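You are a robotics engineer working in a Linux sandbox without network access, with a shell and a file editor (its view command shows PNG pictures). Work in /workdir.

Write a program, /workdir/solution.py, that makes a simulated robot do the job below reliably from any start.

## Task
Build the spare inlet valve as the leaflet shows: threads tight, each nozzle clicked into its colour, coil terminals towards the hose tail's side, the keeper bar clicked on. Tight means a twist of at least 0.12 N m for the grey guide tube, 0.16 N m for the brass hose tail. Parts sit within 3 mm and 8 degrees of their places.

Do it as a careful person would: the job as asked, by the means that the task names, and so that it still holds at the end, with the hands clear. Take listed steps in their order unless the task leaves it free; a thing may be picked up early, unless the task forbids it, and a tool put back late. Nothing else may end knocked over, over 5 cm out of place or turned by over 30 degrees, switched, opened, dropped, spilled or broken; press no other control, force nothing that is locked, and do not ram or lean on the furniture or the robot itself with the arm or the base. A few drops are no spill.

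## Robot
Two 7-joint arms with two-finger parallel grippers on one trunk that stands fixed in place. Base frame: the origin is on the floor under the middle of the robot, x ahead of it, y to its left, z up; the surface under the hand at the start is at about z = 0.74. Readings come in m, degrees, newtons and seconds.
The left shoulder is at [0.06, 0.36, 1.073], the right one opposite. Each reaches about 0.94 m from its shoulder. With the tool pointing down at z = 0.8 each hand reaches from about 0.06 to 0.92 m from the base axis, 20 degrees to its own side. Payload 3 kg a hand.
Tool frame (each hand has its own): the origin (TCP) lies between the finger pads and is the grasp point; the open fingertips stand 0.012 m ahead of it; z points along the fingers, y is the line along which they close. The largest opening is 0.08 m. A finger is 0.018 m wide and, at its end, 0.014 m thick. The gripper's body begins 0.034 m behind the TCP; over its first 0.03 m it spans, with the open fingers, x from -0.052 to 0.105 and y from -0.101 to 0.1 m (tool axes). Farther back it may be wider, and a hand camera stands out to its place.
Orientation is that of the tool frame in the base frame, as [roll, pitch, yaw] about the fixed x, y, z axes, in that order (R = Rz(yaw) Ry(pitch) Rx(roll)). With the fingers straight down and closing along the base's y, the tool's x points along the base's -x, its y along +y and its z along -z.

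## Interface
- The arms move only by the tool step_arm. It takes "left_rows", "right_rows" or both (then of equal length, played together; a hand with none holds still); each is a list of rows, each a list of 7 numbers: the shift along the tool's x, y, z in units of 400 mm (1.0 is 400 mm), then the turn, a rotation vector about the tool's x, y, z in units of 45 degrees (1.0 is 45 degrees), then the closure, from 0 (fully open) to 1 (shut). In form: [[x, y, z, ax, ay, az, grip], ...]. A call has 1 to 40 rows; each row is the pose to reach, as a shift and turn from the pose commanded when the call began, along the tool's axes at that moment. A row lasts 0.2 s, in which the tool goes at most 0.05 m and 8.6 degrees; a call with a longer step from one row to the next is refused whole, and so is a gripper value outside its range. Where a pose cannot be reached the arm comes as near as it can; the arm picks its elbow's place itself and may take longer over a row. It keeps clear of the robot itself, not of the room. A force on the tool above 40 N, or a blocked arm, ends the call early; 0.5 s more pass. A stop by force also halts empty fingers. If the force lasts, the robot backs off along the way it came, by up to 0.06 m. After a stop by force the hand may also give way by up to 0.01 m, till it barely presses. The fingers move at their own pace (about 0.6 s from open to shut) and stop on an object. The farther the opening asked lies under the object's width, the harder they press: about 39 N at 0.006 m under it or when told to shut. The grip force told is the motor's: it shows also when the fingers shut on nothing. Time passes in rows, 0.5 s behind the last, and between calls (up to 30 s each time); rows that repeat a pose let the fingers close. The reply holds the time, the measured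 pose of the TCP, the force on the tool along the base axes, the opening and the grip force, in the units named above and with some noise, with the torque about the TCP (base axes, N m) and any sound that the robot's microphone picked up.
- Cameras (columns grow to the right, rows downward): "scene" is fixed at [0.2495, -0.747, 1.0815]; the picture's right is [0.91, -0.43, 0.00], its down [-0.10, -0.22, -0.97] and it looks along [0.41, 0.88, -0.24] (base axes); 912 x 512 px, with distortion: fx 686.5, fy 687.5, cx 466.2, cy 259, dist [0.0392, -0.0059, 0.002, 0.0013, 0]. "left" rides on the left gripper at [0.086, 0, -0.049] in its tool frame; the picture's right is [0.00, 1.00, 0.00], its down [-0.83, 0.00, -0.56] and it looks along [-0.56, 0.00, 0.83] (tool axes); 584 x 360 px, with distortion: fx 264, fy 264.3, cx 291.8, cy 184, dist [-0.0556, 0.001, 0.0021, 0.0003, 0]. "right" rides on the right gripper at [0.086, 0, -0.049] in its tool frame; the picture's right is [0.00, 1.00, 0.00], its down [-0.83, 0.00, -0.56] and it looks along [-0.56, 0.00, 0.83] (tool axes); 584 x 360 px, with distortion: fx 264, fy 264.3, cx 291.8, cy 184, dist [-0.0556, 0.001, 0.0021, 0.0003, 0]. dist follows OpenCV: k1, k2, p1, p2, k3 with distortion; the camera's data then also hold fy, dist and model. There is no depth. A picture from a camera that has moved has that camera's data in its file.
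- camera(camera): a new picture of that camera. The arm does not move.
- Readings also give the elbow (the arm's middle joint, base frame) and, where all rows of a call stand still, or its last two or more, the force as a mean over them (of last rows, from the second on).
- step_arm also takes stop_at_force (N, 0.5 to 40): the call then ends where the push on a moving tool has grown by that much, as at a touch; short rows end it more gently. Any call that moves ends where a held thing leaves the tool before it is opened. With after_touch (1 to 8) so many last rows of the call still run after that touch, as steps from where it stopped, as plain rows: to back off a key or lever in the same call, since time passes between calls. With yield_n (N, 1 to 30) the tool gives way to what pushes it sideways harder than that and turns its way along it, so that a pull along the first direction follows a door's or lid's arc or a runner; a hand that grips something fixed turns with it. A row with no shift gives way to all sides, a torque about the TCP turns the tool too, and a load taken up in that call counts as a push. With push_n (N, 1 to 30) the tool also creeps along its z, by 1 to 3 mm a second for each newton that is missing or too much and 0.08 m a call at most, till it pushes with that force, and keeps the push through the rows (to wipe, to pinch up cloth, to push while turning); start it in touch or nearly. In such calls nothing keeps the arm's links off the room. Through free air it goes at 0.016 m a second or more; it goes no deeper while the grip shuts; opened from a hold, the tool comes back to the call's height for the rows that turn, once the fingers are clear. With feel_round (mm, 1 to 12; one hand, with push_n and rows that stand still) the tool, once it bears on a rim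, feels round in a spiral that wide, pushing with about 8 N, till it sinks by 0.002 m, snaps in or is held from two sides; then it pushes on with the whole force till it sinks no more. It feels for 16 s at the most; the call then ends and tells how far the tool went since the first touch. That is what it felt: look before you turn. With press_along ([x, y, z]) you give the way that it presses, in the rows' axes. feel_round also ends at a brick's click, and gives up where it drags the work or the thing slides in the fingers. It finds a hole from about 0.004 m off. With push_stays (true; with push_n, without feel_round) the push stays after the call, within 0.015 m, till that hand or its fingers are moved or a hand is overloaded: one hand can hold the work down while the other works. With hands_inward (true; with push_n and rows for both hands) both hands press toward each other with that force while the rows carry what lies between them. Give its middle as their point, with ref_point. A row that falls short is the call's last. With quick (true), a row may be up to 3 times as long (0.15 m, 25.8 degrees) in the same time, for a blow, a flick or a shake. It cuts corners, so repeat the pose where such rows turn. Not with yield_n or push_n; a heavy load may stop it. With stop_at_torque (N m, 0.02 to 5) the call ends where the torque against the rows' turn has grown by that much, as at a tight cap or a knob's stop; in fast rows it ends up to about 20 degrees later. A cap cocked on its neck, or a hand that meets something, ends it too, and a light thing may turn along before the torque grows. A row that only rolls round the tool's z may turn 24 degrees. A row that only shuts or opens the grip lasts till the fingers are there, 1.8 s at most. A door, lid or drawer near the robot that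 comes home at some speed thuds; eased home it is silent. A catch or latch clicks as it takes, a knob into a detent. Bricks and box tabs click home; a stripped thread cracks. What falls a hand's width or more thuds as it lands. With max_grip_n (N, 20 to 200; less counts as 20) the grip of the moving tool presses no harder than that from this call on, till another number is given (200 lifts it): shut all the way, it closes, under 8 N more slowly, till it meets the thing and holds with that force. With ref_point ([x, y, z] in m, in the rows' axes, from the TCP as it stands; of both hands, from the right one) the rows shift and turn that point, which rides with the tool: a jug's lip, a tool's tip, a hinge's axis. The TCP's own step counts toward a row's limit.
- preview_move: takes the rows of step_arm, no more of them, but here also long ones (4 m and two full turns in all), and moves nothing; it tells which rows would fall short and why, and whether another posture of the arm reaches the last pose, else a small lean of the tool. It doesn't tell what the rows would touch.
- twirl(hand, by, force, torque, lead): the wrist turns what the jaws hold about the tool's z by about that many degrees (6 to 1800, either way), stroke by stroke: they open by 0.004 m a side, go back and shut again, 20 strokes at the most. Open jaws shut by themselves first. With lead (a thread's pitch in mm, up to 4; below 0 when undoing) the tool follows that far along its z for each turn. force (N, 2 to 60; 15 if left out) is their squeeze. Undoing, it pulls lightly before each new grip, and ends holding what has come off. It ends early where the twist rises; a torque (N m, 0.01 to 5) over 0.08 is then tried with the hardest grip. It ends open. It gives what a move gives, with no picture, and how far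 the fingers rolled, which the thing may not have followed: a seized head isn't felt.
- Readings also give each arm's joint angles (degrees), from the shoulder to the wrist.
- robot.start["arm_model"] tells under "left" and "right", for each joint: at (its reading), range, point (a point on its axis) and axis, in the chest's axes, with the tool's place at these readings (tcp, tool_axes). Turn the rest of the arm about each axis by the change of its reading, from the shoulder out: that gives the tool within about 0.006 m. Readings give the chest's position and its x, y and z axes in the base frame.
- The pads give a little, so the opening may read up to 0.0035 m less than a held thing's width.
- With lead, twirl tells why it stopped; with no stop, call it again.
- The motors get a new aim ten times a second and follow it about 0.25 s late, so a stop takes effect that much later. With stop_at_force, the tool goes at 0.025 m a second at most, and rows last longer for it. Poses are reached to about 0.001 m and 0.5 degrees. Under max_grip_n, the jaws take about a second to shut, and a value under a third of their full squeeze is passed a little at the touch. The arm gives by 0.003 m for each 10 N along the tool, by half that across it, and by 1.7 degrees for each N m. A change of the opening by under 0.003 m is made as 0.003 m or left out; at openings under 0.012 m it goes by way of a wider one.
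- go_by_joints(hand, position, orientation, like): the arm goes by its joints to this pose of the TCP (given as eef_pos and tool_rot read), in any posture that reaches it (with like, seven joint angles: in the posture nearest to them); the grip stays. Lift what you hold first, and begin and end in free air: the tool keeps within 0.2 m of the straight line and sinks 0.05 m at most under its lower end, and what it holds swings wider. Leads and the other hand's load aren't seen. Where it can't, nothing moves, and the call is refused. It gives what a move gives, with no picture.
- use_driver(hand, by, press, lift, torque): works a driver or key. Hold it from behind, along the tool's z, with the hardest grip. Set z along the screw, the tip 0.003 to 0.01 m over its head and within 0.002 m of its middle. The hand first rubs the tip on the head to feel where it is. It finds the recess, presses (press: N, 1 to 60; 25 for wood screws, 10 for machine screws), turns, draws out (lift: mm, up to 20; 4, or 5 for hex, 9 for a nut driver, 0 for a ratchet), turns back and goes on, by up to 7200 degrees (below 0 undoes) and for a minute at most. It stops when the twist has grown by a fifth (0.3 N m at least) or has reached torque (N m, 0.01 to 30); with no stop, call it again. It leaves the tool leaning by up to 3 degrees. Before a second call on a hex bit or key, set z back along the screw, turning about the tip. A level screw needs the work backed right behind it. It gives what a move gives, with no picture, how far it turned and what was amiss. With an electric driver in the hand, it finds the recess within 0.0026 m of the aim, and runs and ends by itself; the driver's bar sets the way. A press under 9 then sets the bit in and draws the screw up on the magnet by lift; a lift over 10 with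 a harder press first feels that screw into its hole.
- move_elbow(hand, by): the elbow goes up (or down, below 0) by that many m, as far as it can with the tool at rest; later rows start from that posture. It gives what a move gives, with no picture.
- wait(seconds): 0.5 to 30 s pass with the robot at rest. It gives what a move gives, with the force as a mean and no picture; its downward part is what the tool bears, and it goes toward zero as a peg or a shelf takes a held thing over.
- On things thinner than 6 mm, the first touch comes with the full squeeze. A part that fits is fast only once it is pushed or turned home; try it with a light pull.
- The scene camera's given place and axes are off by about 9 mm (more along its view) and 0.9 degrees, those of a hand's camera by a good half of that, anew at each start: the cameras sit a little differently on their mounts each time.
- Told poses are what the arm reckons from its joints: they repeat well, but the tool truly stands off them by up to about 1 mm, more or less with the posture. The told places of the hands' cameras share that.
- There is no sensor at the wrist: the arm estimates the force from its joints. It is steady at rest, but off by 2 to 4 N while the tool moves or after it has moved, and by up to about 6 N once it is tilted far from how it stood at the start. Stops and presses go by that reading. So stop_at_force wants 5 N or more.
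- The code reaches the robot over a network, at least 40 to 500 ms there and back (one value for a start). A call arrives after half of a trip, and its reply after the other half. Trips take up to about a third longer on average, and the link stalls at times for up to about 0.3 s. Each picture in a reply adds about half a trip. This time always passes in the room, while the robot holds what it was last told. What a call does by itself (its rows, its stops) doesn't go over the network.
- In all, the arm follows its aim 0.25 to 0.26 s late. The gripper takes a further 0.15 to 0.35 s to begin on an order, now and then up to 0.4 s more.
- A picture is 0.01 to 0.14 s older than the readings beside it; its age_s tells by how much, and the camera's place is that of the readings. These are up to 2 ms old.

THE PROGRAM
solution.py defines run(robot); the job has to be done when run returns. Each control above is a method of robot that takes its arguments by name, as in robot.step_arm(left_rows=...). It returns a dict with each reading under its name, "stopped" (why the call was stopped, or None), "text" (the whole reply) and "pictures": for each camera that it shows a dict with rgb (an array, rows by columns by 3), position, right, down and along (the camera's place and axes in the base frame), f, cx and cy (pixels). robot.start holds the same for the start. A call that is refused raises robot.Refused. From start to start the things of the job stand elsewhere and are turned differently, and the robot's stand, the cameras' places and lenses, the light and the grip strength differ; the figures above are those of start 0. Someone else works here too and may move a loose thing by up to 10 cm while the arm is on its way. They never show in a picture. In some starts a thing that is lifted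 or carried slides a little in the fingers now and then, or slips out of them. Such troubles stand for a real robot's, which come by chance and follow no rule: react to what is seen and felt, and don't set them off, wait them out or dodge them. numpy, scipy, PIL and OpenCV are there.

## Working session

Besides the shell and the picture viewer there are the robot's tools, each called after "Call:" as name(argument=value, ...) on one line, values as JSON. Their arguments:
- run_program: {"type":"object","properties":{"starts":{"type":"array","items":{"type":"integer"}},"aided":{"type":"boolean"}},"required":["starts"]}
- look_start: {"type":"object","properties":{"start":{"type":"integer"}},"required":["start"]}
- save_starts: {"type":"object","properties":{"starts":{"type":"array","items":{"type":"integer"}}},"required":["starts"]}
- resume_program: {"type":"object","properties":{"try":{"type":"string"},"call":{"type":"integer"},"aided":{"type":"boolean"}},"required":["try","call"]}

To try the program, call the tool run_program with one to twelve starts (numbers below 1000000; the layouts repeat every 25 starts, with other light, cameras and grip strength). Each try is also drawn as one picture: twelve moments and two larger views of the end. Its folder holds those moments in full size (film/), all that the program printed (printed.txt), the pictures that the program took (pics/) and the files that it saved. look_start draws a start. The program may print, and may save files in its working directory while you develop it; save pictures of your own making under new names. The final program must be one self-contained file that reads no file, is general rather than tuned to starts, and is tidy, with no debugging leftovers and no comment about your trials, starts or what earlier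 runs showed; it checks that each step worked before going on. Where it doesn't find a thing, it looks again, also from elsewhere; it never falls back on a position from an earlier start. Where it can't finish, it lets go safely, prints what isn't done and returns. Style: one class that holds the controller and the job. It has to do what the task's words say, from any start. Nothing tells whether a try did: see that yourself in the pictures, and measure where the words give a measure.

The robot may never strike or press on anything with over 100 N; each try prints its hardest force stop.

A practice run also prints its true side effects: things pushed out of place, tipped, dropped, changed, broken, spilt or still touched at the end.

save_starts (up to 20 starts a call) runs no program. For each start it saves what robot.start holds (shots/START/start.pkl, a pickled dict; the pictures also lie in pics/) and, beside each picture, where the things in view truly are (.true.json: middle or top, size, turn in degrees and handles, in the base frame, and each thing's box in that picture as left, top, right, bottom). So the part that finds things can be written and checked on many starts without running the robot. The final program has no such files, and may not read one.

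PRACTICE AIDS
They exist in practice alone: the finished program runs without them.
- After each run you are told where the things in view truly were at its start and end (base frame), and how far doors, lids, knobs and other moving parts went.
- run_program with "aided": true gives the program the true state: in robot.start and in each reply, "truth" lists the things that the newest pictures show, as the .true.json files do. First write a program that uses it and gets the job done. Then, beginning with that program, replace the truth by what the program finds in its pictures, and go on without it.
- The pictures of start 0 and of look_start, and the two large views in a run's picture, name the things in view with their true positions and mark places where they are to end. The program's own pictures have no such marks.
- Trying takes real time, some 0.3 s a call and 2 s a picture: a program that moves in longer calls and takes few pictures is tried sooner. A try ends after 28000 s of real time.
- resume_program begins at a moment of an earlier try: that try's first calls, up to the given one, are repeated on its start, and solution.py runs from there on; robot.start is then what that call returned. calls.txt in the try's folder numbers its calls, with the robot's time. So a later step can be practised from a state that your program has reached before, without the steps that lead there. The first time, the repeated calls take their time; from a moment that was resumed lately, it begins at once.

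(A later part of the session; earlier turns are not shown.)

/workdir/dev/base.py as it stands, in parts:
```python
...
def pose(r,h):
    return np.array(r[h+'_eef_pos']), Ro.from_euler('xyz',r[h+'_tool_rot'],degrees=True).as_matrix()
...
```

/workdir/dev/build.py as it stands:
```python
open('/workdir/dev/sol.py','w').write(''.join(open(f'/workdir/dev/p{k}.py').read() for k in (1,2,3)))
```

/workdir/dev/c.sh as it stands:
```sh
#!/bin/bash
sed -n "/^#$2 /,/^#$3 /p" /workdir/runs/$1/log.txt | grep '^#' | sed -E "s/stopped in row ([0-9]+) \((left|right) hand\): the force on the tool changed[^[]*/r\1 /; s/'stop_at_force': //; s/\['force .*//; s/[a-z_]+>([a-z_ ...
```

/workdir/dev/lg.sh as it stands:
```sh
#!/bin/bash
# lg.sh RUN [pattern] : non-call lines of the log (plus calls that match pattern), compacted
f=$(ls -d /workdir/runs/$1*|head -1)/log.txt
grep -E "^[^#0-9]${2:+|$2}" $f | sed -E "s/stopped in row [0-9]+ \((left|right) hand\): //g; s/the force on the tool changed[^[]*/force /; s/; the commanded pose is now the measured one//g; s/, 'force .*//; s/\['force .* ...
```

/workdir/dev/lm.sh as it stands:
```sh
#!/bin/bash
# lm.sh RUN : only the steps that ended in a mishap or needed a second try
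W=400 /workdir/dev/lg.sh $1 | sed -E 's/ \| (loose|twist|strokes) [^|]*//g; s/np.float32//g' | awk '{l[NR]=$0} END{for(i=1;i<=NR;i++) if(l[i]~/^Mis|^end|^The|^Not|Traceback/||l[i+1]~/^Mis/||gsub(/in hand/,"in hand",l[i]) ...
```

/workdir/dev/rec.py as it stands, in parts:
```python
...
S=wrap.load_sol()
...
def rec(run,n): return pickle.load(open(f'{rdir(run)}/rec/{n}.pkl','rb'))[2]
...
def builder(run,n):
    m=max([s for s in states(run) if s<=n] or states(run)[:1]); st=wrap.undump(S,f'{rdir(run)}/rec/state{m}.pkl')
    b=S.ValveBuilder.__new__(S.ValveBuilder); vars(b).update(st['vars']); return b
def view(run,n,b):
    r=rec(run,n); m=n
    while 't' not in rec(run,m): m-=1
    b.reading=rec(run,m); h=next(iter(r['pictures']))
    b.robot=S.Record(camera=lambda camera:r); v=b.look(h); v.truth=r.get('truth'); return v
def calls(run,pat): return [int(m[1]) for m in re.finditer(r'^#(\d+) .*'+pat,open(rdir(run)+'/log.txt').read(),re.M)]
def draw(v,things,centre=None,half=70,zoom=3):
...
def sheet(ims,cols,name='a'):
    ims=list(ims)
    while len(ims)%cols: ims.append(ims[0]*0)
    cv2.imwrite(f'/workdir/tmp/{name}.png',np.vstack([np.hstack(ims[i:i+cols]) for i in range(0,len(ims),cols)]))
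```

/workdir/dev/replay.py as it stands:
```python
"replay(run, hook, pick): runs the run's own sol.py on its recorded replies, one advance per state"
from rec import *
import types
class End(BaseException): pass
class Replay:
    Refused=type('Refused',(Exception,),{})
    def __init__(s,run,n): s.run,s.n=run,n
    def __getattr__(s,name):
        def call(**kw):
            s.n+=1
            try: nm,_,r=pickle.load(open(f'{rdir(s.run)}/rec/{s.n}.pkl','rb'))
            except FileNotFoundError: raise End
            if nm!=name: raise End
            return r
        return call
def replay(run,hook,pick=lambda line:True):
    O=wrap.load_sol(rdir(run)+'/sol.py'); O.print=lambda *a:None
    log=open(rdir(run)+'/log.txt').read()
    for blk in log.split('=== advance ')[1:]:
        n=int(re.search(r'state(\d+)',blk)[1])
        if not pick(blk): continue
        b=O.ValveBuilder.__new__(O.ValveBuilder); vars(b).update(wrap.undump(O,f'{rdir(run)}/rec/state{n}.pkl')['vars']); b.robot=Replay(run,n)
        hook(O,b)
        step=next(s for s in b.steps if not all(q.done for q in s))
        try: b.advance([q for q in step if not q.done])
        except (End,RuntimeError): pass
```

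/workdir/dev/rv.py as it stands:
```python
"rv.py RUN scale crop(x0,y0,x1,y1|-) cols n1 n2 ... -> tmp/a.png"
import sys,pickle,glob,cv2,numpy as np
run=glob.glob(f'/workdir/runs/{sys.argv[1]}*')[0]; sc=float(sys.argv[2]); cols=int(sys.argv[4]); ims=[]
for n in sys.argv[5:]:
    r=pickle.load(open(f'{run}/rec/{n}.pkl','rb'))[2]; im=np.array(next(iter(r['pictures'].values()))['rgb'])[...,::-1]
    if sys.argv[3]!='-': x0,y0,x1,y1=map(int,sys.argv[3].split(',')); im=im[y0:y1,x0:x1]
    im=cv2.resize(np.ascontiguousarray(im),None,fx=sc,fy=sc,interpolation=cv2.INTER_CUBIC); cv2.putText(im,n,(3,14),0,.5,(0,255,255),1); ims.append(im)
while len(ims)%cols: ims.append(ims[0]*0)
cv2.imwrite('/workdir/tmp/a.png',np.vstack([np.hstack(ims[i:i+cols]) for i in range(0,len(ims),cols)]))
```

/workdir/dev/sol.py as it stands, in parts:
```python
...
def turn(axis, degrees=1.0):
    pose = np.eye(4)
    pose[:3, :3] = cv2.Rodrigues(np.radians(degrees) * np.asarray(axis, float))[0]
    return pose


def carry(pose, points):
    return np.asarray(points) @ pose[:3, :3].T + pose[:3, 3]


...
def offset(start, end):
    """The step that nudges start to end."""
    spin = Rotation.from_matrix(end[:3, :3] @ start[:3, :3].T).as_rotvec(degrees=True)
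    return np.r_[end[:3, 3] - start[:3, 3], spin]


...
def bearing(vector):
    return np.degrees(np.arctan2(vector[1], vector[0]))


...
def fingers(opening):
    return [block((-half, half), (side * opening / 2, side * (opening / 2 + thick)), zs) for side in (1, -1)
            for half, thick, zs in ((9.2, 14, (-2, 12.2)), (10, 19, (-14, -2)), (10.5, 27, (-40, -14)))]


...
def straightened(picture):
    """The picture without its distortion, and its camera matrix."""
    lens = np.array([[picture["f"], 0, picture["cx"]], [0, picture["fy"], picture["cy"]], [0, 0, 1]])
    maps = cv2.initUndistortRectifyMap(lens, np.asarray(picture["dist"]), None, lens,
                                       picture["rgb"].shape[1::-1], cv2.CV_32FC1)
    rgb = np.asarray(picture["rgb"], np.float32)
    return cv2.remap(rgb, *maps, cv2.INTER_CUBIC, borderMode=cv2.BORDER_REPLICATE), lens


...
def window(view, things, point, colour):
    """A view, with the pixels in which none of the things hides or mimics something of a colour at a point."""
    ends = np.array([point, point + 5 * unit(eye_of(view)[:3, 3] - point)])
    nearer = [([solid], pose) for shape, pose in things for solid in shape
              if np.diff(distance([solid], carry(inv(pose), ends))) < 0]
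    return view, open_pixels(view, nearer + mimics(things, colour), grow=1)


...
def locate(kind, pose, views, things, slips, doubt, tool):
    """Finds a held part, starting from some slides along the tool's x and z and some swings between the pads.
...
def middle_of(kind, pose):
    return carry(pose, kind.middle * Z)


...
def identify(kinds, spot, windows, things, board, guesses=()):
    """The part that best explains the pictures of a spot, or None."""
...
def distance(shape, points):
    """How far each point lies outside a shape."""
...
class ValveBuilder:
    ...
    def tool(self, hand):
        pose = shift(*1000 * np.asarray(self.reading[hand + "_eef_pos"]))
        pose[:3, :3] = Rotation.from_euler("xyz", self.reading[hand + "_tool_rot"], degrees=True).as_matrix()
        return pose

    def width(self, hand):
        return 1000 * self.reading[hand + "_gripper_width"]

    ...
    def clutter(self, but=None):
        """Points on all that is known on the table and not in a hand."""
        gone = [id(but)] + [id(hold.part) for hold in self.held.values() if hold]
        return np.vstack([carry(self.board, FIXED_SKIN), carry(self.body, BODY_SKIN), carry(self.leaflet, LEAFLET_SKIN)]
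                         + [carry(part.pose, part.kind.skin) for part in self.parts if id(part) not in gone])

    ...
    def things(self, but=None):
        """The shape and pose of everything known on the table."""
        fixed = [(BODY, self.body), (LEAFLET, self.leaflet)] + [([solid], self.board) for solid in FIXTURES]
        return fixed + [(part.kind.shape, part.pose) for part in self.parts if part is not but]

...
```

```bash
cd /workdir; for r in runs/017_* runs/016_start{7,11} runs/015_start{0,2}; do echo == $r; grep -vE "^#" $r/log.txt | awk '/^=== advance coil/{c=1} /^=== advance keeper/{c=0} c&&/^(===|inspect|route|coil|Mis)/' | sed -E 's/ real.*//; s/=== advance coil//; s/np.float32//g; s/ +/ /g' | awk '/^ state/{printf "\n%s",$0;next}/^coil/{printf "\n   %s",$0;next}{printf " | %s",$0}END{print ""}' | cut -c1-200 | grep -v '^$'; done
```

```text
== runs/017_start26
 state703 | inspect 0.96 0.54 [-0.12 0.04 0.09 0. 0. 2.28] [0, (0.47985873)] | route coil [ 718.03 -182.59 750.94] 0.0 2.93 right seat
 state717 | inspect 0.98 0.46 [ 0.57 -0.18 0.1 0. -0. -0.03] [0, (0.34524664)] | route coil [ 775.43 -169.62 750.98] 0.0 6.47 right seat
 state731 | inspect 0.94 0.42 [0.36 0.04 0.17 0. 0. 2.17] [(0.4200249), 0] | route coil [ 599.22 -285.66 751.03] 0.0 2.31 right seat
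 state745 | inspect 0.92 0.47 [ 0.27 -0.07 0.07 0. 0. -0.92] [(0.4758418), (0.40311092)] | route coil [ 853.28 -286.89 750.89] 0.0 4.11 right seat
   coil [ 0.47 -0.07 0.5 0.14 -0.35 -1. ] 0.74 0.48 [0.0, 0.38, 0.31]
   coil [ 0.08 0.39 0.7 0.46 -0.9 -1.03] 0.74 0.53 [0.0, 0.35, 0.35]
   coil [-0.1 0.41 0.65 0.64 -1.36 -1.24] 0.75 0.5 [0.0, 0.33, 0.0]
   coil [-0.01 -0.21 0.74 -0.31 -0.46 1.79] 0.74 0.47 [0.41, 0.25, 0.0]
== runs/017_start28
 state567 | inspect 0.96 0.37 [ 0.19 -0.09 -0.05 0. -0. 1.24] [(0.37178707), 0] | route coil [519.86 -98.09 750.91] 0.0 0.91 left seat
 state583 | inspect 0.95 0.49 [ 0.75 0.01 -0.06 0. 0. -0.85] [0, (0.37299573)] | route coil [682.96 -36.06 750.91] 0.0 4.58 left seat
 state597 | inspect 0.96 0.51 [ 1.01 0.42 -0.01 0. 0. 1.94] [0, (0.39189813)] | route coil [ 758.08 -143.05 751.02] 0.0 1.63 right seat
 state612 | inspect 0.95 0.5 [ 0.56 0.6 0.56 1.66 -0.03 1.81] [0, (0.35865402)] | route coil [481.92 -22.76 746.71] 22.35 6.55 right seat
   coil [-0.28 0.26 0.54 0.37 -0.77 0.34] 0.72 0.43 [0.0, 0.33, 0.35]
   coil [ 0.15 -0.14 0.6 0.55 -1.06 -1.09] 0.75 0.47 [0.0, 0.3, 0.0]
   coil [-0.03 0.2 0.6 -0.43 -0.77 -1.25] 0.77 0.48 [0.0, 0.3, 0.0]
   coil [-0.11 0.2 0.71 -0.07 -0.18 -0.73] 0.74 0.46 [0.4, 0.3, 0.0]
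== runs/017_start30
 state529 | inspect 0.94 0.36 [ -0.22 -0.71 -0. 0. -0. 124.84] [0, 0] | route coil [ 741.9 -205.99 750.85] 0.0 6.49 right seat
 state540 | inspect 0.98 0.55 [ 0.01 -0.45 0.08 0. 0. 0.59] [0, (0.39536172)] | route coil [ 753.09 -154.76 750.94] 0.0 3.45 right seat
 state550 | inspect 0.95 0.52 [ 0.24 -0.22 0.15 0. -0. 1.69] [0, (0.4216568)] | route coil [ 598.15 -215.84 750.97] 0.0 1.75 right seat
 state562 | inspect 0.97 0.44 [ 0.33 -0.64 0.12 -0. -0. 1.17] [(0.40948266), 0] | route coil [ 688.26 -126.06 751.01] 0.0 2.23 right seat
   coil [ 0.25 -0.1 0.56 0.47 -0.01 -2.64] 0.69 0.43 [0.0, 0.0, 0.0]
   coil [ 0.18 0.34 0.79 0.22 -1.22 -1.84] 0.73 0.53 [0.0, 0.32, 0.26]
   coil [ 0.24 0.5 0.71 0.18 -0.94 -4.44] 0.77 0.5 [0.0, 0.35, 0.0]
   coil [ 0.21 0.46 0.74 0.01 -0.59 -0.44] 0.73 0.52 [0.0, 0.36, 0.0]
== runs/017_start35
 state535 | inspect 0.92 0.49 [ 0.45 0.11 0.01 -0. -0. 0.92] [(0.38629702), (0.40751413)] | route coil [502.19 -79.06 750.99] 0.0 0.46 left seat
 state547 | inspect 0.95 0.46 [-0.05 -0.04 0.11 0. -0. 1.72] [(0.3423426), (0.38559198)] | route coil [ 734.03 -141.19 751.05] 0.0 1.64 right seat
 state558 | inspect 0.97 0.5 [-0.14 -0.38 0.03 0. -0. 0.96] [(0.3723476), 0] | route coil [619.11 -48.38 751.01] 0.0 2.16 right seat
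 state568 | inspect 0.91 0.54 [-29.28 0.24 0. 1.52 170.98 48.13] [(-0.32952428), 0] | route coil [475.27 107.39 756.91] 91.04 10.13 right handover 
 state591 | inspect 0.97 0.44 [ 0. -0.36 0.11 0. -0. -1.11] [(0.41474548), 0] | route coil [523.2 -40.58 751.1 ] 0.0 2.27 left seat
   coil [ 0.23 -0.46 0.69 -0.37 -0.8 0.18] 0.72 0.55 [0.34, 0.35, 0.0]
   coil [-0.46 -0.19 0.66 -0.31 -1.08 -1.14] 0.75 0.56 [0.0, 0.44, 0.0]
   coil [-0.12 0.05 0.6 -0.06 -1.09 -0.76] 0.78 0.54 [0.0, 0.48, 0.0]
   coil [-0.09 -0.5 0.76 -0.43 -0.63 0.46] 0.74 0.55 [0.0, 0.38, 0.41]
== runs/017_start8
== runs/017_start9
 state505 | inspect 0.97 0.58 [ 0.43 -0.48 0.09 0. -0. -1.03] [0, (0.39457473)] | route coil [ 607.55 -231.04 751.04] 0.0 0.77 right seat
 state517 | inspect 0.98 0.57 [0.03 0.13 0.1 0. 0. 0.81] [0, (0.38663667)] | route coil [ 703.5 -204.84 751.05] 0.0 1.6 right seat
 state527 | inspect 0.93 0.54 [ 0.45 0.2 0.06 0. -0. -0.49] [0, (0.37498015)] | route coil [ 799.63 -234.07 750.99] 0.0 1.61 right seat
 state537 | inspect 0.91 0.5 [ 0.22 -0.06 -0.04 0.3 -0.44 -1.27] [0, (0.3665774)] | route coil [ 533.69 -173.71 746.9 ] 24.39 8.34 right seat
   coil [ 0.4 -0.29 0.68 0.4 -0.88 1. ] 0.71 0.57 [0.0, 0.4, 0.34]
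   coil [ 0.28 -0.19 0.58 0.4 -0.99 -1.49] 0.74 0.54 [0.0, 0.43, 0.27]
   coil [ 0.01 0.02 0.5 -0.78 -0.66 0.34] 0.77 0.56 [0.0, 0.32, 0.0]
   coil [ 0.09 0.05 0.49 -0.31 -0.54 0.58] 0.74 0.52 [0.38, 0.32, 0.0]
== runs/016_start7
 state666 | inspect 0.95 0.45 [ 0.09 0.26 -0.02 -0. 0. -0.54] [(0.2667353), (0.36796394)] | route coil [ 642.97 -104.74 751. ] 0.0 0.91 left seat
 state678 | inspect 0.94 0.53 [ 0.05 0.1 -0.03 -0. 0. 0.3 ] [(0.3528554), (0.4033717)] | route coil [556.13 -72.83 750.97] 0.0 1.9 left seat
 state690 | inspect 0.96 0.53 [-0.01 -0.13 0.02 0. -0. 0.56] [0, (0.3971874)] | route coil [ 784.88 -171.14 751. ] 0.0 1.72 right seat
 state704 | inspect 0.92 0.47 [-0.12 -0.05 -0.05 -0.51 0.16 -0.15] [(0.45779404), (0.39145213)] | route coil [537.75 64.06 748.44] 28.72 5.85 right seat
   coil [ 0.05 0.54 0.41 0.35 -0.53 0.78] 0.68 0.49 [0.0, 0.37, 0.33]
   coil [ 0.64 0.1 0.12 0.02 -0.75 4.21] 0.76 0.47 [0.0, 0.36, 0.0]
   coil [ 0.59 0.13 0.12 0. -1.07 -1.25] 0.78 0.47 [0.0, 0.29, 0.0]
   coil [ 0.38 -0.35 0.12 -1.05 -0.88 -0.92] 0.74 0.45 [0.0, 0.35, 0.0]
== runs/016_start11
 state699 | inspect 0.96 0.47 [ 0.49 -0.29 0.02 -0. -0. 0.43] [(0.32806945), 0] | route coil [ 664.05 -186.61 750.82] 0.0 5.94 right seat
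 state711 | inspect 0.98 0.51 [ 0.01 -0.28 0.07 0. -0. 0.04] [0, (0.3942683)] | route coil [ 752.9 -154.63 750.85] 0.0 3.46 right seat
 state723 | inspect 0.94 0.45 [ 0.36 -0.45 0.08 0. -0. -0.19] [(0.38164094), 0] | route coil [598.99 -39.75 750.89] 0.0 6.27 right seat
 state735 | inspect 0.91 0.48 [ 0.75 -0.07 0.12 0. -0. -2.03] [(0.37832966), (0.40755355)] | route coil [ 861.1 -163.73 750.91] 0.0 7.31 right seat | Mishap: the coil slipped in the right hand. | === 
 state764 | inspect 0.93 0.47 [ 0.26 -0.46 0.04 -0. -0. -1.63] [(0.39451694), (0.3883902)] | route coil [ 839.15 -148.17 750.84] 0.0 4.87 right seat
   coil [ 0.25 0.41 0.51 0.1 -0.49 0.24] 0.7 0.49 [0.0, 0.32, 0.35]
   coil [ 0.03 0.05 0.4 -0.27 -1.07 -2.22] 0.72 0.48 [0.0, 0.31, 0.24]
   coil [ 0.57 0.18 0.45 0.23 -0.87 -4.07] 0.76 0.4 [0.0, 0.32, 0.0]
   coil [-0.06 0.25 0.24 0.37 -0.18 0.95] 0.74 0.41 [0.0, 0.2, 0.0]
== runs/015_start0
 state600 | inspect 0.97 0.46 [ 0.23 0.33 -0.14 -0. -0. 0.49] [0, (0.3839744)] | route coil [703.03 -74.9 751.11] 0.0 2.2 left seat
 state616 | inspect 0.97 0.52 [-0.19 0.17 -0.05 -0. -0. 18.91] [0, 0] | route coil [609.89 -92.1 751.12] 0.0 1.8 left seat
 state629 | inspect 0.95 0.49 [-0.16 0.45 -0.01 -0. -0. 0.43] [(0.32543087), (0.34011644)] | route coil [ 621.81 -159.88 751.19] 0.0 1.6 left seat
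 state641 | inspect 0.97 0.46 [ 0.02 0.06 -0.12 0. -0. 0.14] [(0.38687795), 0] | route coil [ 713.88 -167.6 751.08] 0.0 2.19 right seat
   coil [-0.05 0.09 0.54 0.08 -0.96 -0.21] 0.75 0.53
   coil [ 0.61 -0.07 0.45 0.2 -1.32 0.33] 0.75 0.53
   coil [ 0.26 -0.06 0.41 -0.01 -0.99 -0.95] 0.8 0.54
   coil [ 0.33 -0.21 0.44 -0.37 -0.93 -0.79] 0.75 0.54
== runs/015_start2
 state664 | inspect 0.97 0.53 [-0.19 0.02 0.05 0. -0. -0.16] [(0.43014723), 0] | route coil [ 679.83 -182.27 750.75] 0.0 0.81 right seat
 state677 | inspect 0.95 0.53 [ 0.35 -0.11 0.08 0. 0. -0.3 ] [0, (0.40111655)] | route coil [ 602.99 -238.36 750.83] 0.0 1.58 right seat
 state689 | inspect 0.93 0.55 [ 0.62 -0.05 -0. 0. -0. 0.41] [0, (0.3974774)] | route coil [ 499.91 -226.32 750.79] 0.0 1.83 right seat
 state701 | inspect 0.93 0.49 [ 29.11 1.7 0. 7.13 -172.84 48.49] [(0.44841164), 0] | route coil [476.81 -57.2 756.15] 89.22 14.65 right handover 
 state724 | inspect 0.97 0.58 [-0.35 -0.63 0.04 -0. -0. -0.64] [0, (0.39509854)] | route coil [521.95 110. 750.79] 0.0 1.63 left seat
   coil [-0.08 0.33 0.76 0.1 -0.54 -0.24] 0.71 0.53
   coil [ 0.6 0.28 0.62 0.2 -0.91 0.37] 0.73 0.52
   coil [-0.21 0.03 0.49 0.26 -1.1 0.4 ] 0.76 0.54
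   coil [ 0.23 -0.05 0.49 -0.2 -0.93 1.6 ] 0.73 0.56
```

```bash
cd /workdir; cat > dev/t_x.py <<'E'
from rec import *
run='017_start30'; b=builder(run,529)
cs=[c for c in calls(run,'inspect>look') if c>529][:2]; print(cs)
vs=[view(run,c,b) for c in cs]
part=min([p for p in b.parts if p.kind is S.COIL],key=lambda p:np.linalg.norm(p.pose[:2,3]-[742,-206]))
print(S.bearing(part.pose[:3,0]),[t for t in vs[0].truth if 'coil' in t['name']][:4])
found=part.pose@S.turn(S.Z,124.84)
sheet([draw(v,[(S.COIL.shape,found)],part.pose[:3,3]+[0,0,15],half=90,zoom=3) for v in vs]+[draw(v,[],part.pose[:3,3]+[0,0,15],half=90,zoom=3) for v in vs],2)
E
cd dev && python3 t_x.py
```

```text
[531, 533]
-167.12991022402844 [{'name': 'blue solenoid coil', 'centre': [0.682, -0.129, 0.766], 'size': [0.033, 0.047, 0.03], 'yaw': 111.0, 'tilt': 0, 'foot_top_z': [0.751, 0.781]}, {'name': 'blue solenoid coil', 'centre': [0.6, -0.223, 0.766], 'size': [0.033, 0.047, 0.03], 'yaw': -163.0, 'tilt': 0, 'foot_top_z': [0.751, 0.781]}, {'name': 'blue solenoid coil', 'centre': [0.76, -0.155, 0.766], 'size': [0.033, 0.047, 0.03], 'yaw': -90.0, 'tilt': 0, 'foot_top_z': [0.751, 0.781]}, {'name': 'blue solenoid coil', 'centre': [0.748, -0.209, 0.766], 'size': [0.033, 0.047, 0.03], 'yaw': -112.0, 'tilt': 0, 'foot_top_z': [0.751, 0.781]}]
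```

View /workdir/tmp/a.png

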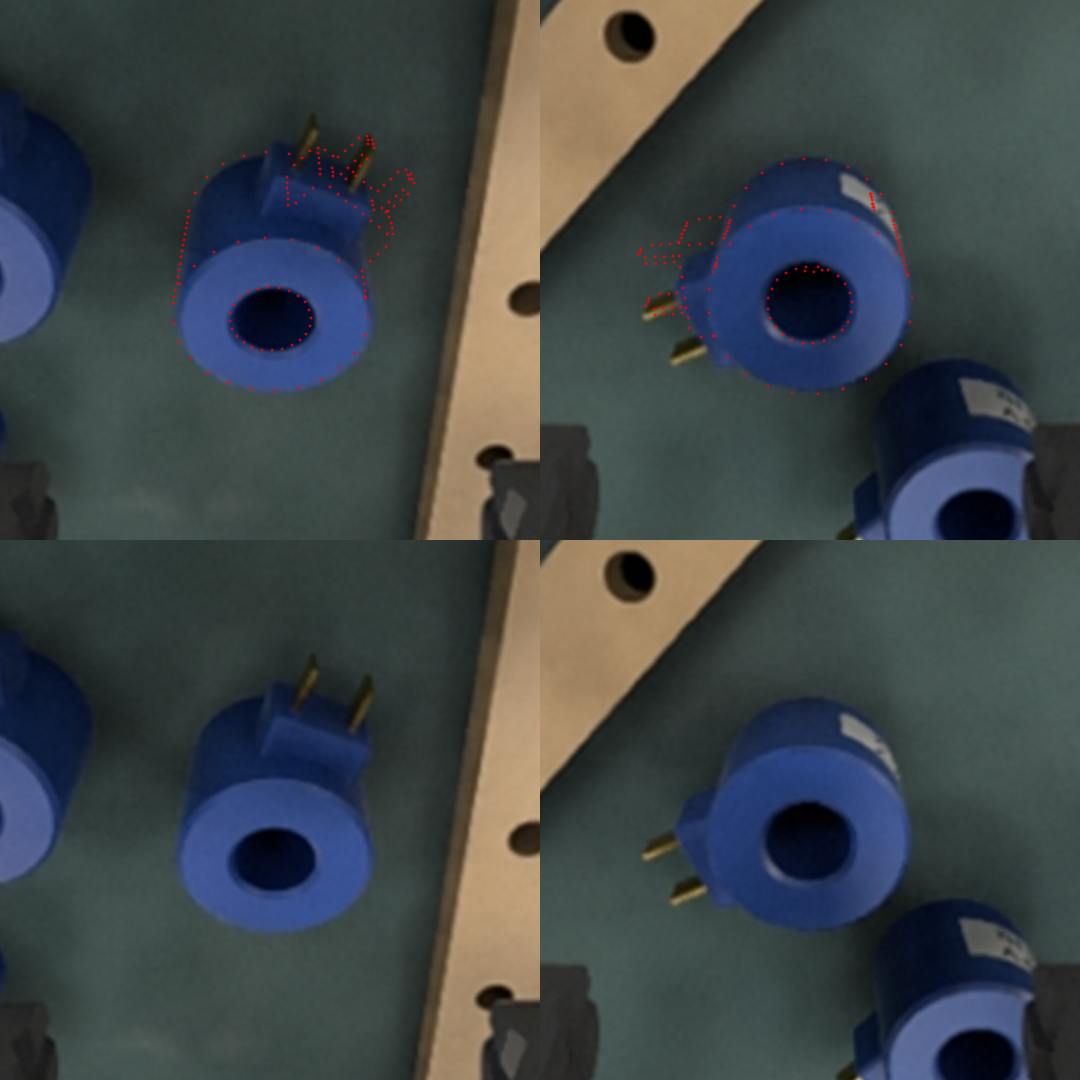

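```bash
cd /workdir; for s in 26 30 35; do echo == $s; C=420 dev/lm.sh 017_start$s; done; dev/c.sh 017_start26 516 526; dev/c.sh 017_start26 764 773; dev/c.sh 017_start35 298 306;  dev/c.sh 017_start35 42 51
```

```text
== 26
= guide tube state367 | inspect 0.9 0.3 [3.3 -1.2 0.0 -0.3 -2.0 -2.8] [] | route guide tube [859.0 305.0 757.3] 90.1 1.7 left handover seat | handover [678.2 140.3 789.7] [1.9 0.6 9.1 -0.7 0.5 0.3] 0.7 0.14
Mishap: the right hand missed the guide tube. | MISHAP at 386 
= yellow nozzle state519 | inspect 0.9 0.4 [-0.9 -0.6 -0.4 -0.0 2.6 -1.5] [] | route blue nozzle [613.5 -141.7 758.9] 92.9 5.9 right handover seat
Mishap: the right hand met something on its way to the blue nozzle. | MISHAP at 525 
= keeper bar state765 | inspect 0.8 0.5 [0.1 -0.0 0.3 0 0 0.0] [] | route keeper bar [643.6 -39.1 759.2] 0.0 4.2 right seat
Mishap: the right hand missed the keeper bar. | MISHAP at 772 
The valve is built.
end 827 2093.8 2969.47
== 30
= guide tube state291
Mishap: the guide tube is not where it was. | MISHAP at 296 
The valve is built.
end 605 1574.4 2140.74
== 35
= hose tail state42 | inspect 0.8 0.4 [0.5 0.2 0.2 -0.6 -1.0 -0.2] [] | route hose tail [480.8 410.9 746.3] 22.6 4.8 left seat
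Mishap: the hose tail slipped in the left hand. | MISHAP at 50 
= guide tube state297 | inspect 0.9 0.4 [-0.2 -0.0 -0.7 -0.3 0.4 -0.4] [] | route guide tube [805.6 256.1 759.8] 104.2 12.8 left handover seat
Mishap: the left hand met something on its way to the guide tube. | MISHAP at 305 
The valve is built.
end 632 1475.2 1928.16
#516 t1309 close_on>grip R[1] 702.5,-364.2,753.2 F0,1,1 Tz-0.06 w20.6/37
#517 t1315 travel>follow R[26] 622.0,-148.5,777.1 F1,0,1 Tz-0.12 w20.6/37
#518 t1318 set_down>feel R[9] 622.0,-148.2,764.0 F1,0,1 Tz0.02 w20.6/37 {6} STOP r9 
#519 t1319 let_go>grip R[1] 622.0,-148.2,764.0 F1,1,0 Tz0.01 w28.6/0
#520 t1329 travel>follow R[8] 623.0,-149.7,820.9 F-0,2,2 Tz-0.06 w31.6/0
#521 inspect>look cam right
#522 t1333 travel>follow R[14] 618.1,-139.1,805.4 F0,0,2 Tz0.05 w31.6/0
#523 inspect>look cam right
#524 t1337 move>follow R[2] 615.9,-140.2,794.8 F1,1,0 Tz0.01 w17.6/0
#525 t1339 reach_for>feel R[8] 614.1,-139.3,775.6 F1,0,-0 Tz0.02 w17.6/0 {8} STOP r8 
#526 t1342 clear_hands>feel R[7] 617.2,-139.4,810.4 F1,1,1 Tz-0.19 w17.6/0 {20}
#764 t1954 travel>follow R[12] 732.5,-19.6,880.0 F1,0,1 Tz-0.18 w79.6/0
#765 tour>look cam right
#766 t1965 travel>follow R[29] 643.6,-39.0,824.9 F-0,-0,1 Tz-0.07 w50.8/0
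#767 inspect>look cam right
#768 t1969 travel>follow R[14] 635.7,-37.2,810.1 F1,1,1 Tz0.04 w50.8/0
#769 inspect>look cam right
#770 t1972 move>follow R[2] 635.8,-36.9,798.6 F2,1,1 Tz-0.06 w53.6/0
#771 t1975 reach_for>feel R[8] 636.1,-36.8,770.4 F0,1,1 Tz-0.16 w53.6/0 {8}
#772 t1976 close_on>grip R[1] 636.3,-36.8,770.4 F1,1,0 Tz-0.19 w21.2/37
#773 t1978 let_go>grip R[1] 636.3,-36.7,770.4 F0,1,0 Tz-0.17 w29.2/0
#298 t709 travel>follow R[22] 477.5,-468.9,960.4 F0,1,-1 Tz-0.01 w20.6/0
#299 t710 travel>follow R[1] 479.9,-470.4,959.6 F-0,2,-2 Tz-0.02 w20.6/0
#300 t714 travel>follow L[17] 795.7,245.4,819.6 F-2,1,0 Tz0.05 w59.0/0
#301 inspect>look cam left
#302 t719 travel>follow L[22] 781.5,246.9,800.0 F-2,-0,-0 Tz0.18 w59.0/0
#303 inspect>look cam left
#304 t722 move>follow L[2] 785.9,248.3,789.1 F-1,-1,-0 Tz0.19 w40.0/0
#305 t725 reach_for>feel L[8] 798.3,249.7,766.9 F-5,-0,6 Tz0.13 w40.0/0 {8}
#306 t727 clear_hands>feel L[8] 782.5,247.6,795.4 F-1,-1,0 Tz-0.02 w40.0/0 {20}
#42 tour>look cam left
#43 t114 travel>follow L[28] 474.4,410.7,820.4 F-1,-1,0 Tz0.14 w39.6/0
#44 inspect>look cam left
#45 t118 travel>follow L[16] 474.4,411.3,819.0 F-0,-1,1 Tz0.08 w39.6/0
#46 inspect>look cam left
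#47 t120 move>follow L[2] 471.7,411.8,807.0 F0,-0,-1 Tz0.02 w25.6/0
#48 t122 reach_for>feel L[8] 468.8,412.4,778.6 F-1,-0,1 Tz0.13 w25.6/0 {8}
#49 t123 close_on>grip L[1] 468.5,412.1,779.0 F-1,-1,1 Tz0.04 w15.6/45
#50 t124 travel>follow L[40] 491.3,412.2,799.9 F-1,-1,-1 Tz-0.05 w0.0/35 STOP stopped in row 4 (left hand): the held thing le
#51 t126 let_go>grip L[1] 491.4,412.3,799.8 F-0,-1,-1 Tz-0.03 w8.0/0
```

```bash
cd /workdir; grep -E "^#525 " runs/017_start26/log.txt | cut -c1-400; dev/c.sh 017_start26 372 392;  cd dev; python3 rv.py 017_start26 1 - 2 $(grep -E "hand_over>look" ../runs/017_start26/log.txt | awk '{n=substr($1,2)+0; if(n>367&&n<386) print n}')
```

```text
#525 t1339 transfer>reach_for>feel R[8] 614.1,-139.3,775.6 F1,0,-0 Tz0.02 w17.6/0 {'stop_at_force': 8} STOP stopped in row 8 (right hand): the force on the tool changed by as much as was asked; the commanded pose now lies on the row's line, as far along as the tool got
#372 t952 travel>follow L[16] 848.2,297.4,799.3 F1,-1,2 Tz-0.06 w58.8/0
#373 inspect>look cam left
#374 t955 move>follow L[2] 851.7,294.2,787.0 F0,-2,1 Tz0.02 w44.8/0
#375 t957 reach_for>feel L[8] 856.3,298.0,759.4 F-1,1,0 Tz0.06 w44.8/0 {8}
#376 t959 close_on>grip L[1] 856.3,298.1,759.4 F-1,1,0 Tz0.06 w33.8/38
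#377 t965 travel>follow L[25] 678.2,137.2,796.8 F-0,1,1 Tz-0.07 w33.4/37
#378 t971 travel>follow R[23] 637.5,48.0,903.0 F1,2,2 Tz0.04 w31.8/0
#379 t972 travel>follow R[1] 637.5,46.8,899.9 F0,2,2 Tz0.03 w31.8/0
#380 t973 move>follow R[3] 638.1,76.5,865.4 F-1,1,2 Tz-0.13 w31.8/0
#381 hand_over>look cam right
#382 t975 move>follow R[4] 718.6,76.1,864.9 F-0,2,1 Tz-0.02 w31.8/0
#383 hand_over>look cam right
#384 t979 move>follow R[5] 677.7,85.5,839.9 F-0,1,2 Tz-0.05 w21.8/0
#385 t981 reach_for>feel R[7] 678.5,103.3,819.0 F-0,2,2 Tz0.10 w21.8/0 {8}
#386 t983 close_on>grip R[1] 678.4,103.3,819.0 F0,2,2 Tz0.09 w0.0/29
#387 t984 let_go>grip R[1] 678.4,103.3,819.0 F0,2,2 Tz0.08 w8.0/0
#388 t987 clear_hands>feel R[7] 678.2,80.6,845.5 F-0,2,1 Tz-0.05 w8.0/0 {20}
#389 t993 travel>follow R[25] 481.1,-470.4,960.1 F1,1,0 Tz-0.07 w8.0/0
#390 t996 travel>follow L[15] 616.6,114.4,783.0 F2,-2,-0 Tz-0.10 w33.4/37
#391 t998 set_down>feel L[9] 616.4,114.7,782.2 F0,-1,0 Tz-0.15 w33.4/37 {6} STOP r3 
#392 t1000 let_go>grip L[1] 616.3,114.7,782.2 F1,-2,0 Tz-0.16 w41.4/0
```

View /workdir/tmp/a.png

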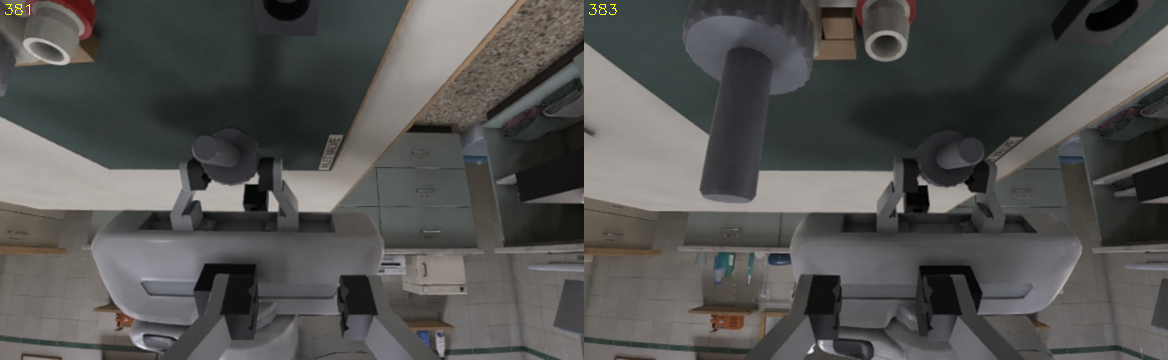

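```bash
cd /workdir; cat dev/locs.py; cat dev/t_ho.py | head -40; ls -la tmp/*.pkl
```

```text
from rec import *
L=pickle.load(open('/workdir/tmp/locs.pkl','rb')); K={k.name:k for k in S.KINDS}
def case(c):
    vs=[]
    for v in c['views']:
        pic=rec(c['run'],v['n'])['pictures'][v['hand']]; rgb,lens=S.straightened(pic)
        vs.append(S.Record(**v,rgb=rgb,lens=lens,smooth=cv2.GaussianBlur(rgb,(0,0),.5),bits=S.colour_bits(rgb,v['white'])))
    return K[c['kind']],c['pose'],vs,[([S.Record(**s) for s in sh],p) for sh,p in c['things']],c['tool']
def truth(c):
    T=[t for t in c['truth'] or [] if c['kind'].split()[0] in t['name'] and 'nozzle' in t['name']]
    return T and T[0]
def rel(c,p): return S.offset(S.inv(c['tool'])@c['pose'],S.inv(c['tool'])@p)
"collects locate inputs of all runs into tmp/locs.pkl"
from replay import *
import copy
out=[]
def hook(O,b):
    O.old=getattr(O,'old',O.locate)
    def locate(kind,pose,views,things,*a):
        r=O.old(kind,pose,views,things,*a)
        n=b.robot.n; tr=rec(run,n).get('truth')
        out.append(dict(run=run,n=n,kind=kind.name,pose=pose,tool=a[-1],fit=r[0],things=[([dict(vars(s)) for s in sh],p) for sh,p in things],truth=tr,
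            views=[dict(hand=v.hand,tool=v.tool,mount=v.mount.copy(),opening=v.opening,white=v.white,n=n-2*(len(views)-1-k)) for k,v in enumerate(views)]))
        return r
    O.locate=locate
for run in sys.argv[1:]:
    replay(run,hook,lambda blk:'nozzle' not in blk.split('\n')[0] and '\nhandover' in blk); print(run,len(out),flush=True)
pickle.dump(out,open('/workdir/tmp/locs2.pkl','wb'))
-rw-r--r-- 1 agent agent 14324700 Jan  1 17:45 tmp/grey.pkl
-rw-r--r-- 1 agent agent  1084773 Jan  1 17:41 tmp/held.pkl
-rw-r--r-- 1 agent agent  2140583 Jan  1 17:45 tmp/insp.pkl
-rw-r--r-- 1 agent agent  2064791 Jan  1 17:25 tmp/joints.pkl
-rw-r--r-- 1 agent agent     3698 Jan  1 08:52 tmp/lay0.pkl
-rw-r--r-- 1 agent agent     3521 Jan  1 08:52 tmp/lay1.pkl
-rw-r--r-- 1 agent agent     3698 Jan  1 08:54 tmp/lay10.pkl
-rw-r--r-- 1 agent agent     3698 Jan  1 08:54 tmp/lay11.pkl
-rw-r--r-- 1 agent agent     3698 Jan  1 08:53 tmp/lay27.pkl
-rw-r--r-- 1 agent agent     3698 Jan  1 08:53 tmp/lay3.pkl
-rw-r--r-- 1 agent agent     3698 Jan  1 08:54 tmp/lay4.pkl
-rw-r--r-- 1 agent agent     3698 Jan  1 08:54 tmp/lay5.pkl
-rw-r--r-- 1 agent agent     3698 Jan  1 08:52 tmp/lay6.pkl
-rw-r--r-- 1 agent agent     3698 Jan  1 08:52 tmp/lay7.pkl
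-rw-r--r-- 1 agent agent     3698 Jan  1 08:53 tmp/lay8.pkl
-rw-r--r-- 1 agent agent     3698 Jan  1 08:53 tmp/lay9.pkl
-rw-r--r-- 1 agent agent   912757 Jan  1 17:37 tmp/locs.pkl
-rw-r--r-- 1 agent agent  1168198 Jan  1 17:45 tmp/locs2.pkl
-rw-r--r-- 1 agent agent     3424 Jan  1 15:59 tmp/none5_gui.pkl
-rw-r--r-- 1 agent agent     3431 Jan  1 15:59 tmp/none7_plu.pkl
```

```bash
cd /workdir/dev; cat > t_x.py <<'E'
from rec import *
np.set_printoptions(precision=1,suppress=True,linewidth=200)
run='017_start26'; b=builder(run,367)
part=min([p for p in b.parts if p.kind is S.TUBE],key=lambda p:np.linalg.norm(p.pose[:2,3]-[859,305]))
iv=[view(run,c,b) for c in (371,373)]
mid=S.middle_of(part.kind,part.pose); th=b.things(part)
f=S.identify([S.TUBE],mid,[S.window(v,th,mid,S.GREY) for v in iv],th,b.board,[part.pose])
b.reading=rec(run,376); t0=b.tool('left'); b.reading=rec(run,382); t1=b.tool('left'); w=b.width('left')
pose=t1@S.inv(t0)@f.pose
vs=[view(run,c,b) for c in (381,383)]
jaws=S.fingers(w),t1
S.DBG=2
found,share=S.locate(S.TUBE,pose,vs,[jaws],[range(-6,7,3),range(-3,10,3),(-10,0,10)],[2,1,2,4,8,4],t1) if 0 else (pose,0)
S.DBG=1
found,share=S.locate(S.TUBE,pose,vs,[jaws],[range(-6,7,3),range(-6,10,3),(-30,-20,-10,0,10,20,30)],[2,1,2,4,8,4],t1)
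print(S.offset(S.inv(t1)@pose,S.inv(t1)@found),share,S.locate.support)
sheet([draw(v,[(S.TUBE.shape,pose),(S.TUBE.shape,found)],pose[:3,3],half=60,zoom=4) for v in vs]+[draw(v,[(S.TUBE.shape,f.pose)],mid,half=80,zoom=3) for v in iv],2)
print(S.inv(t0)@f.pose)
E
python3 t_x.py
```

```text
[ 2.4  0.5  5.7 -0.8 32.6 -0.2] 0.972953216374269 0.3468277759823581
[[-0.2 -0.  -1.   7. ]
 [-0.1  1.  -0.  -0.4]
 [ 1.   0.1 -0.2  3.3]
 [ 0.   0.   0.   1. ]]
```

View /workdir/tmp/a.png

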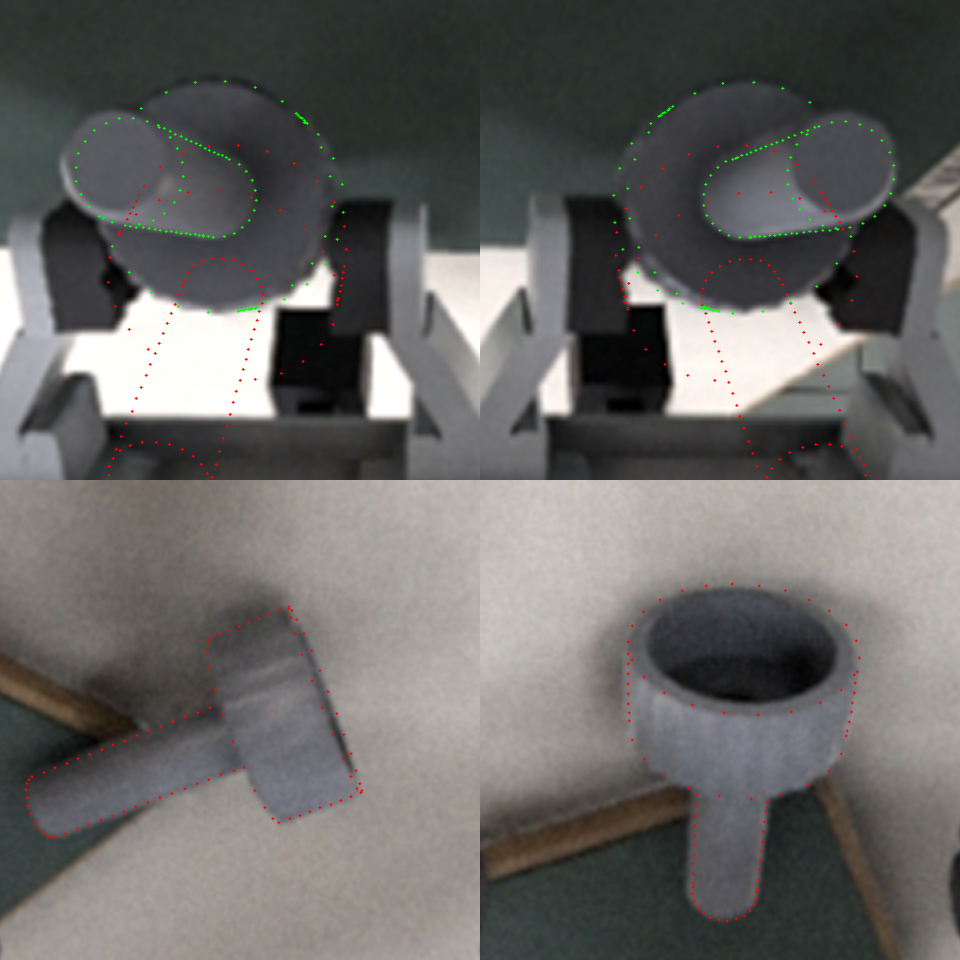

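```bash
cd /workdir/dev; cat > t_x.py <<'E'
from rec import *
np.set_printoptions(precision=1,suppress=True,linewidth=200)
run='017_start35'; b=builder(run,297)
part=min([p for p in b.parts if p.kind is S.TUBE],key=lambda p:np.linalg.norm(p.pose[:2,3]-[805,256]))
iv=[view(run,c,b) for c in (301,303)]
b.reading=rec(run,305); t=b.tool('left'); print(t, b.body[:3,3], b.leaflet[:3,3])
mid=S.middle_of(part.kind,part.pose)
sheet([draw(v,[(S.TUBE.shape,part.pose),(S.fingers(40),t),(S.LEAFLET,b.leaflet)],None,zoom=2) for v in iv],1)
pts=b.clutter(part)
for sh,n in((S.fingers(40),'f'),(S.HAND,'h')):
    d=S.distance(sh,S.carry(S.inv(t),pts)); k=d.argmin(); print(n,d[k],pts[k],S.carry(S.inv(t),pts[k]))
E
python3 t_x.py
```

```text
[[  0.6   0.6   0.4 798.3]
 [  0.7  -0.7   0.1 249.7]
 [  0.4   0.3  -0.9 766.9]
 [  0.    0.    0.    1. ]] [658.3 109.8 751. ] [818.2 219.7 740. ]
f 4.662898013394824 [763.7 271.  751. ] [-13.  -41.6   0.4]
h 5.662359321918436 [870.2 187.  832. ] [ 26.5 108.2 -30.8]
```

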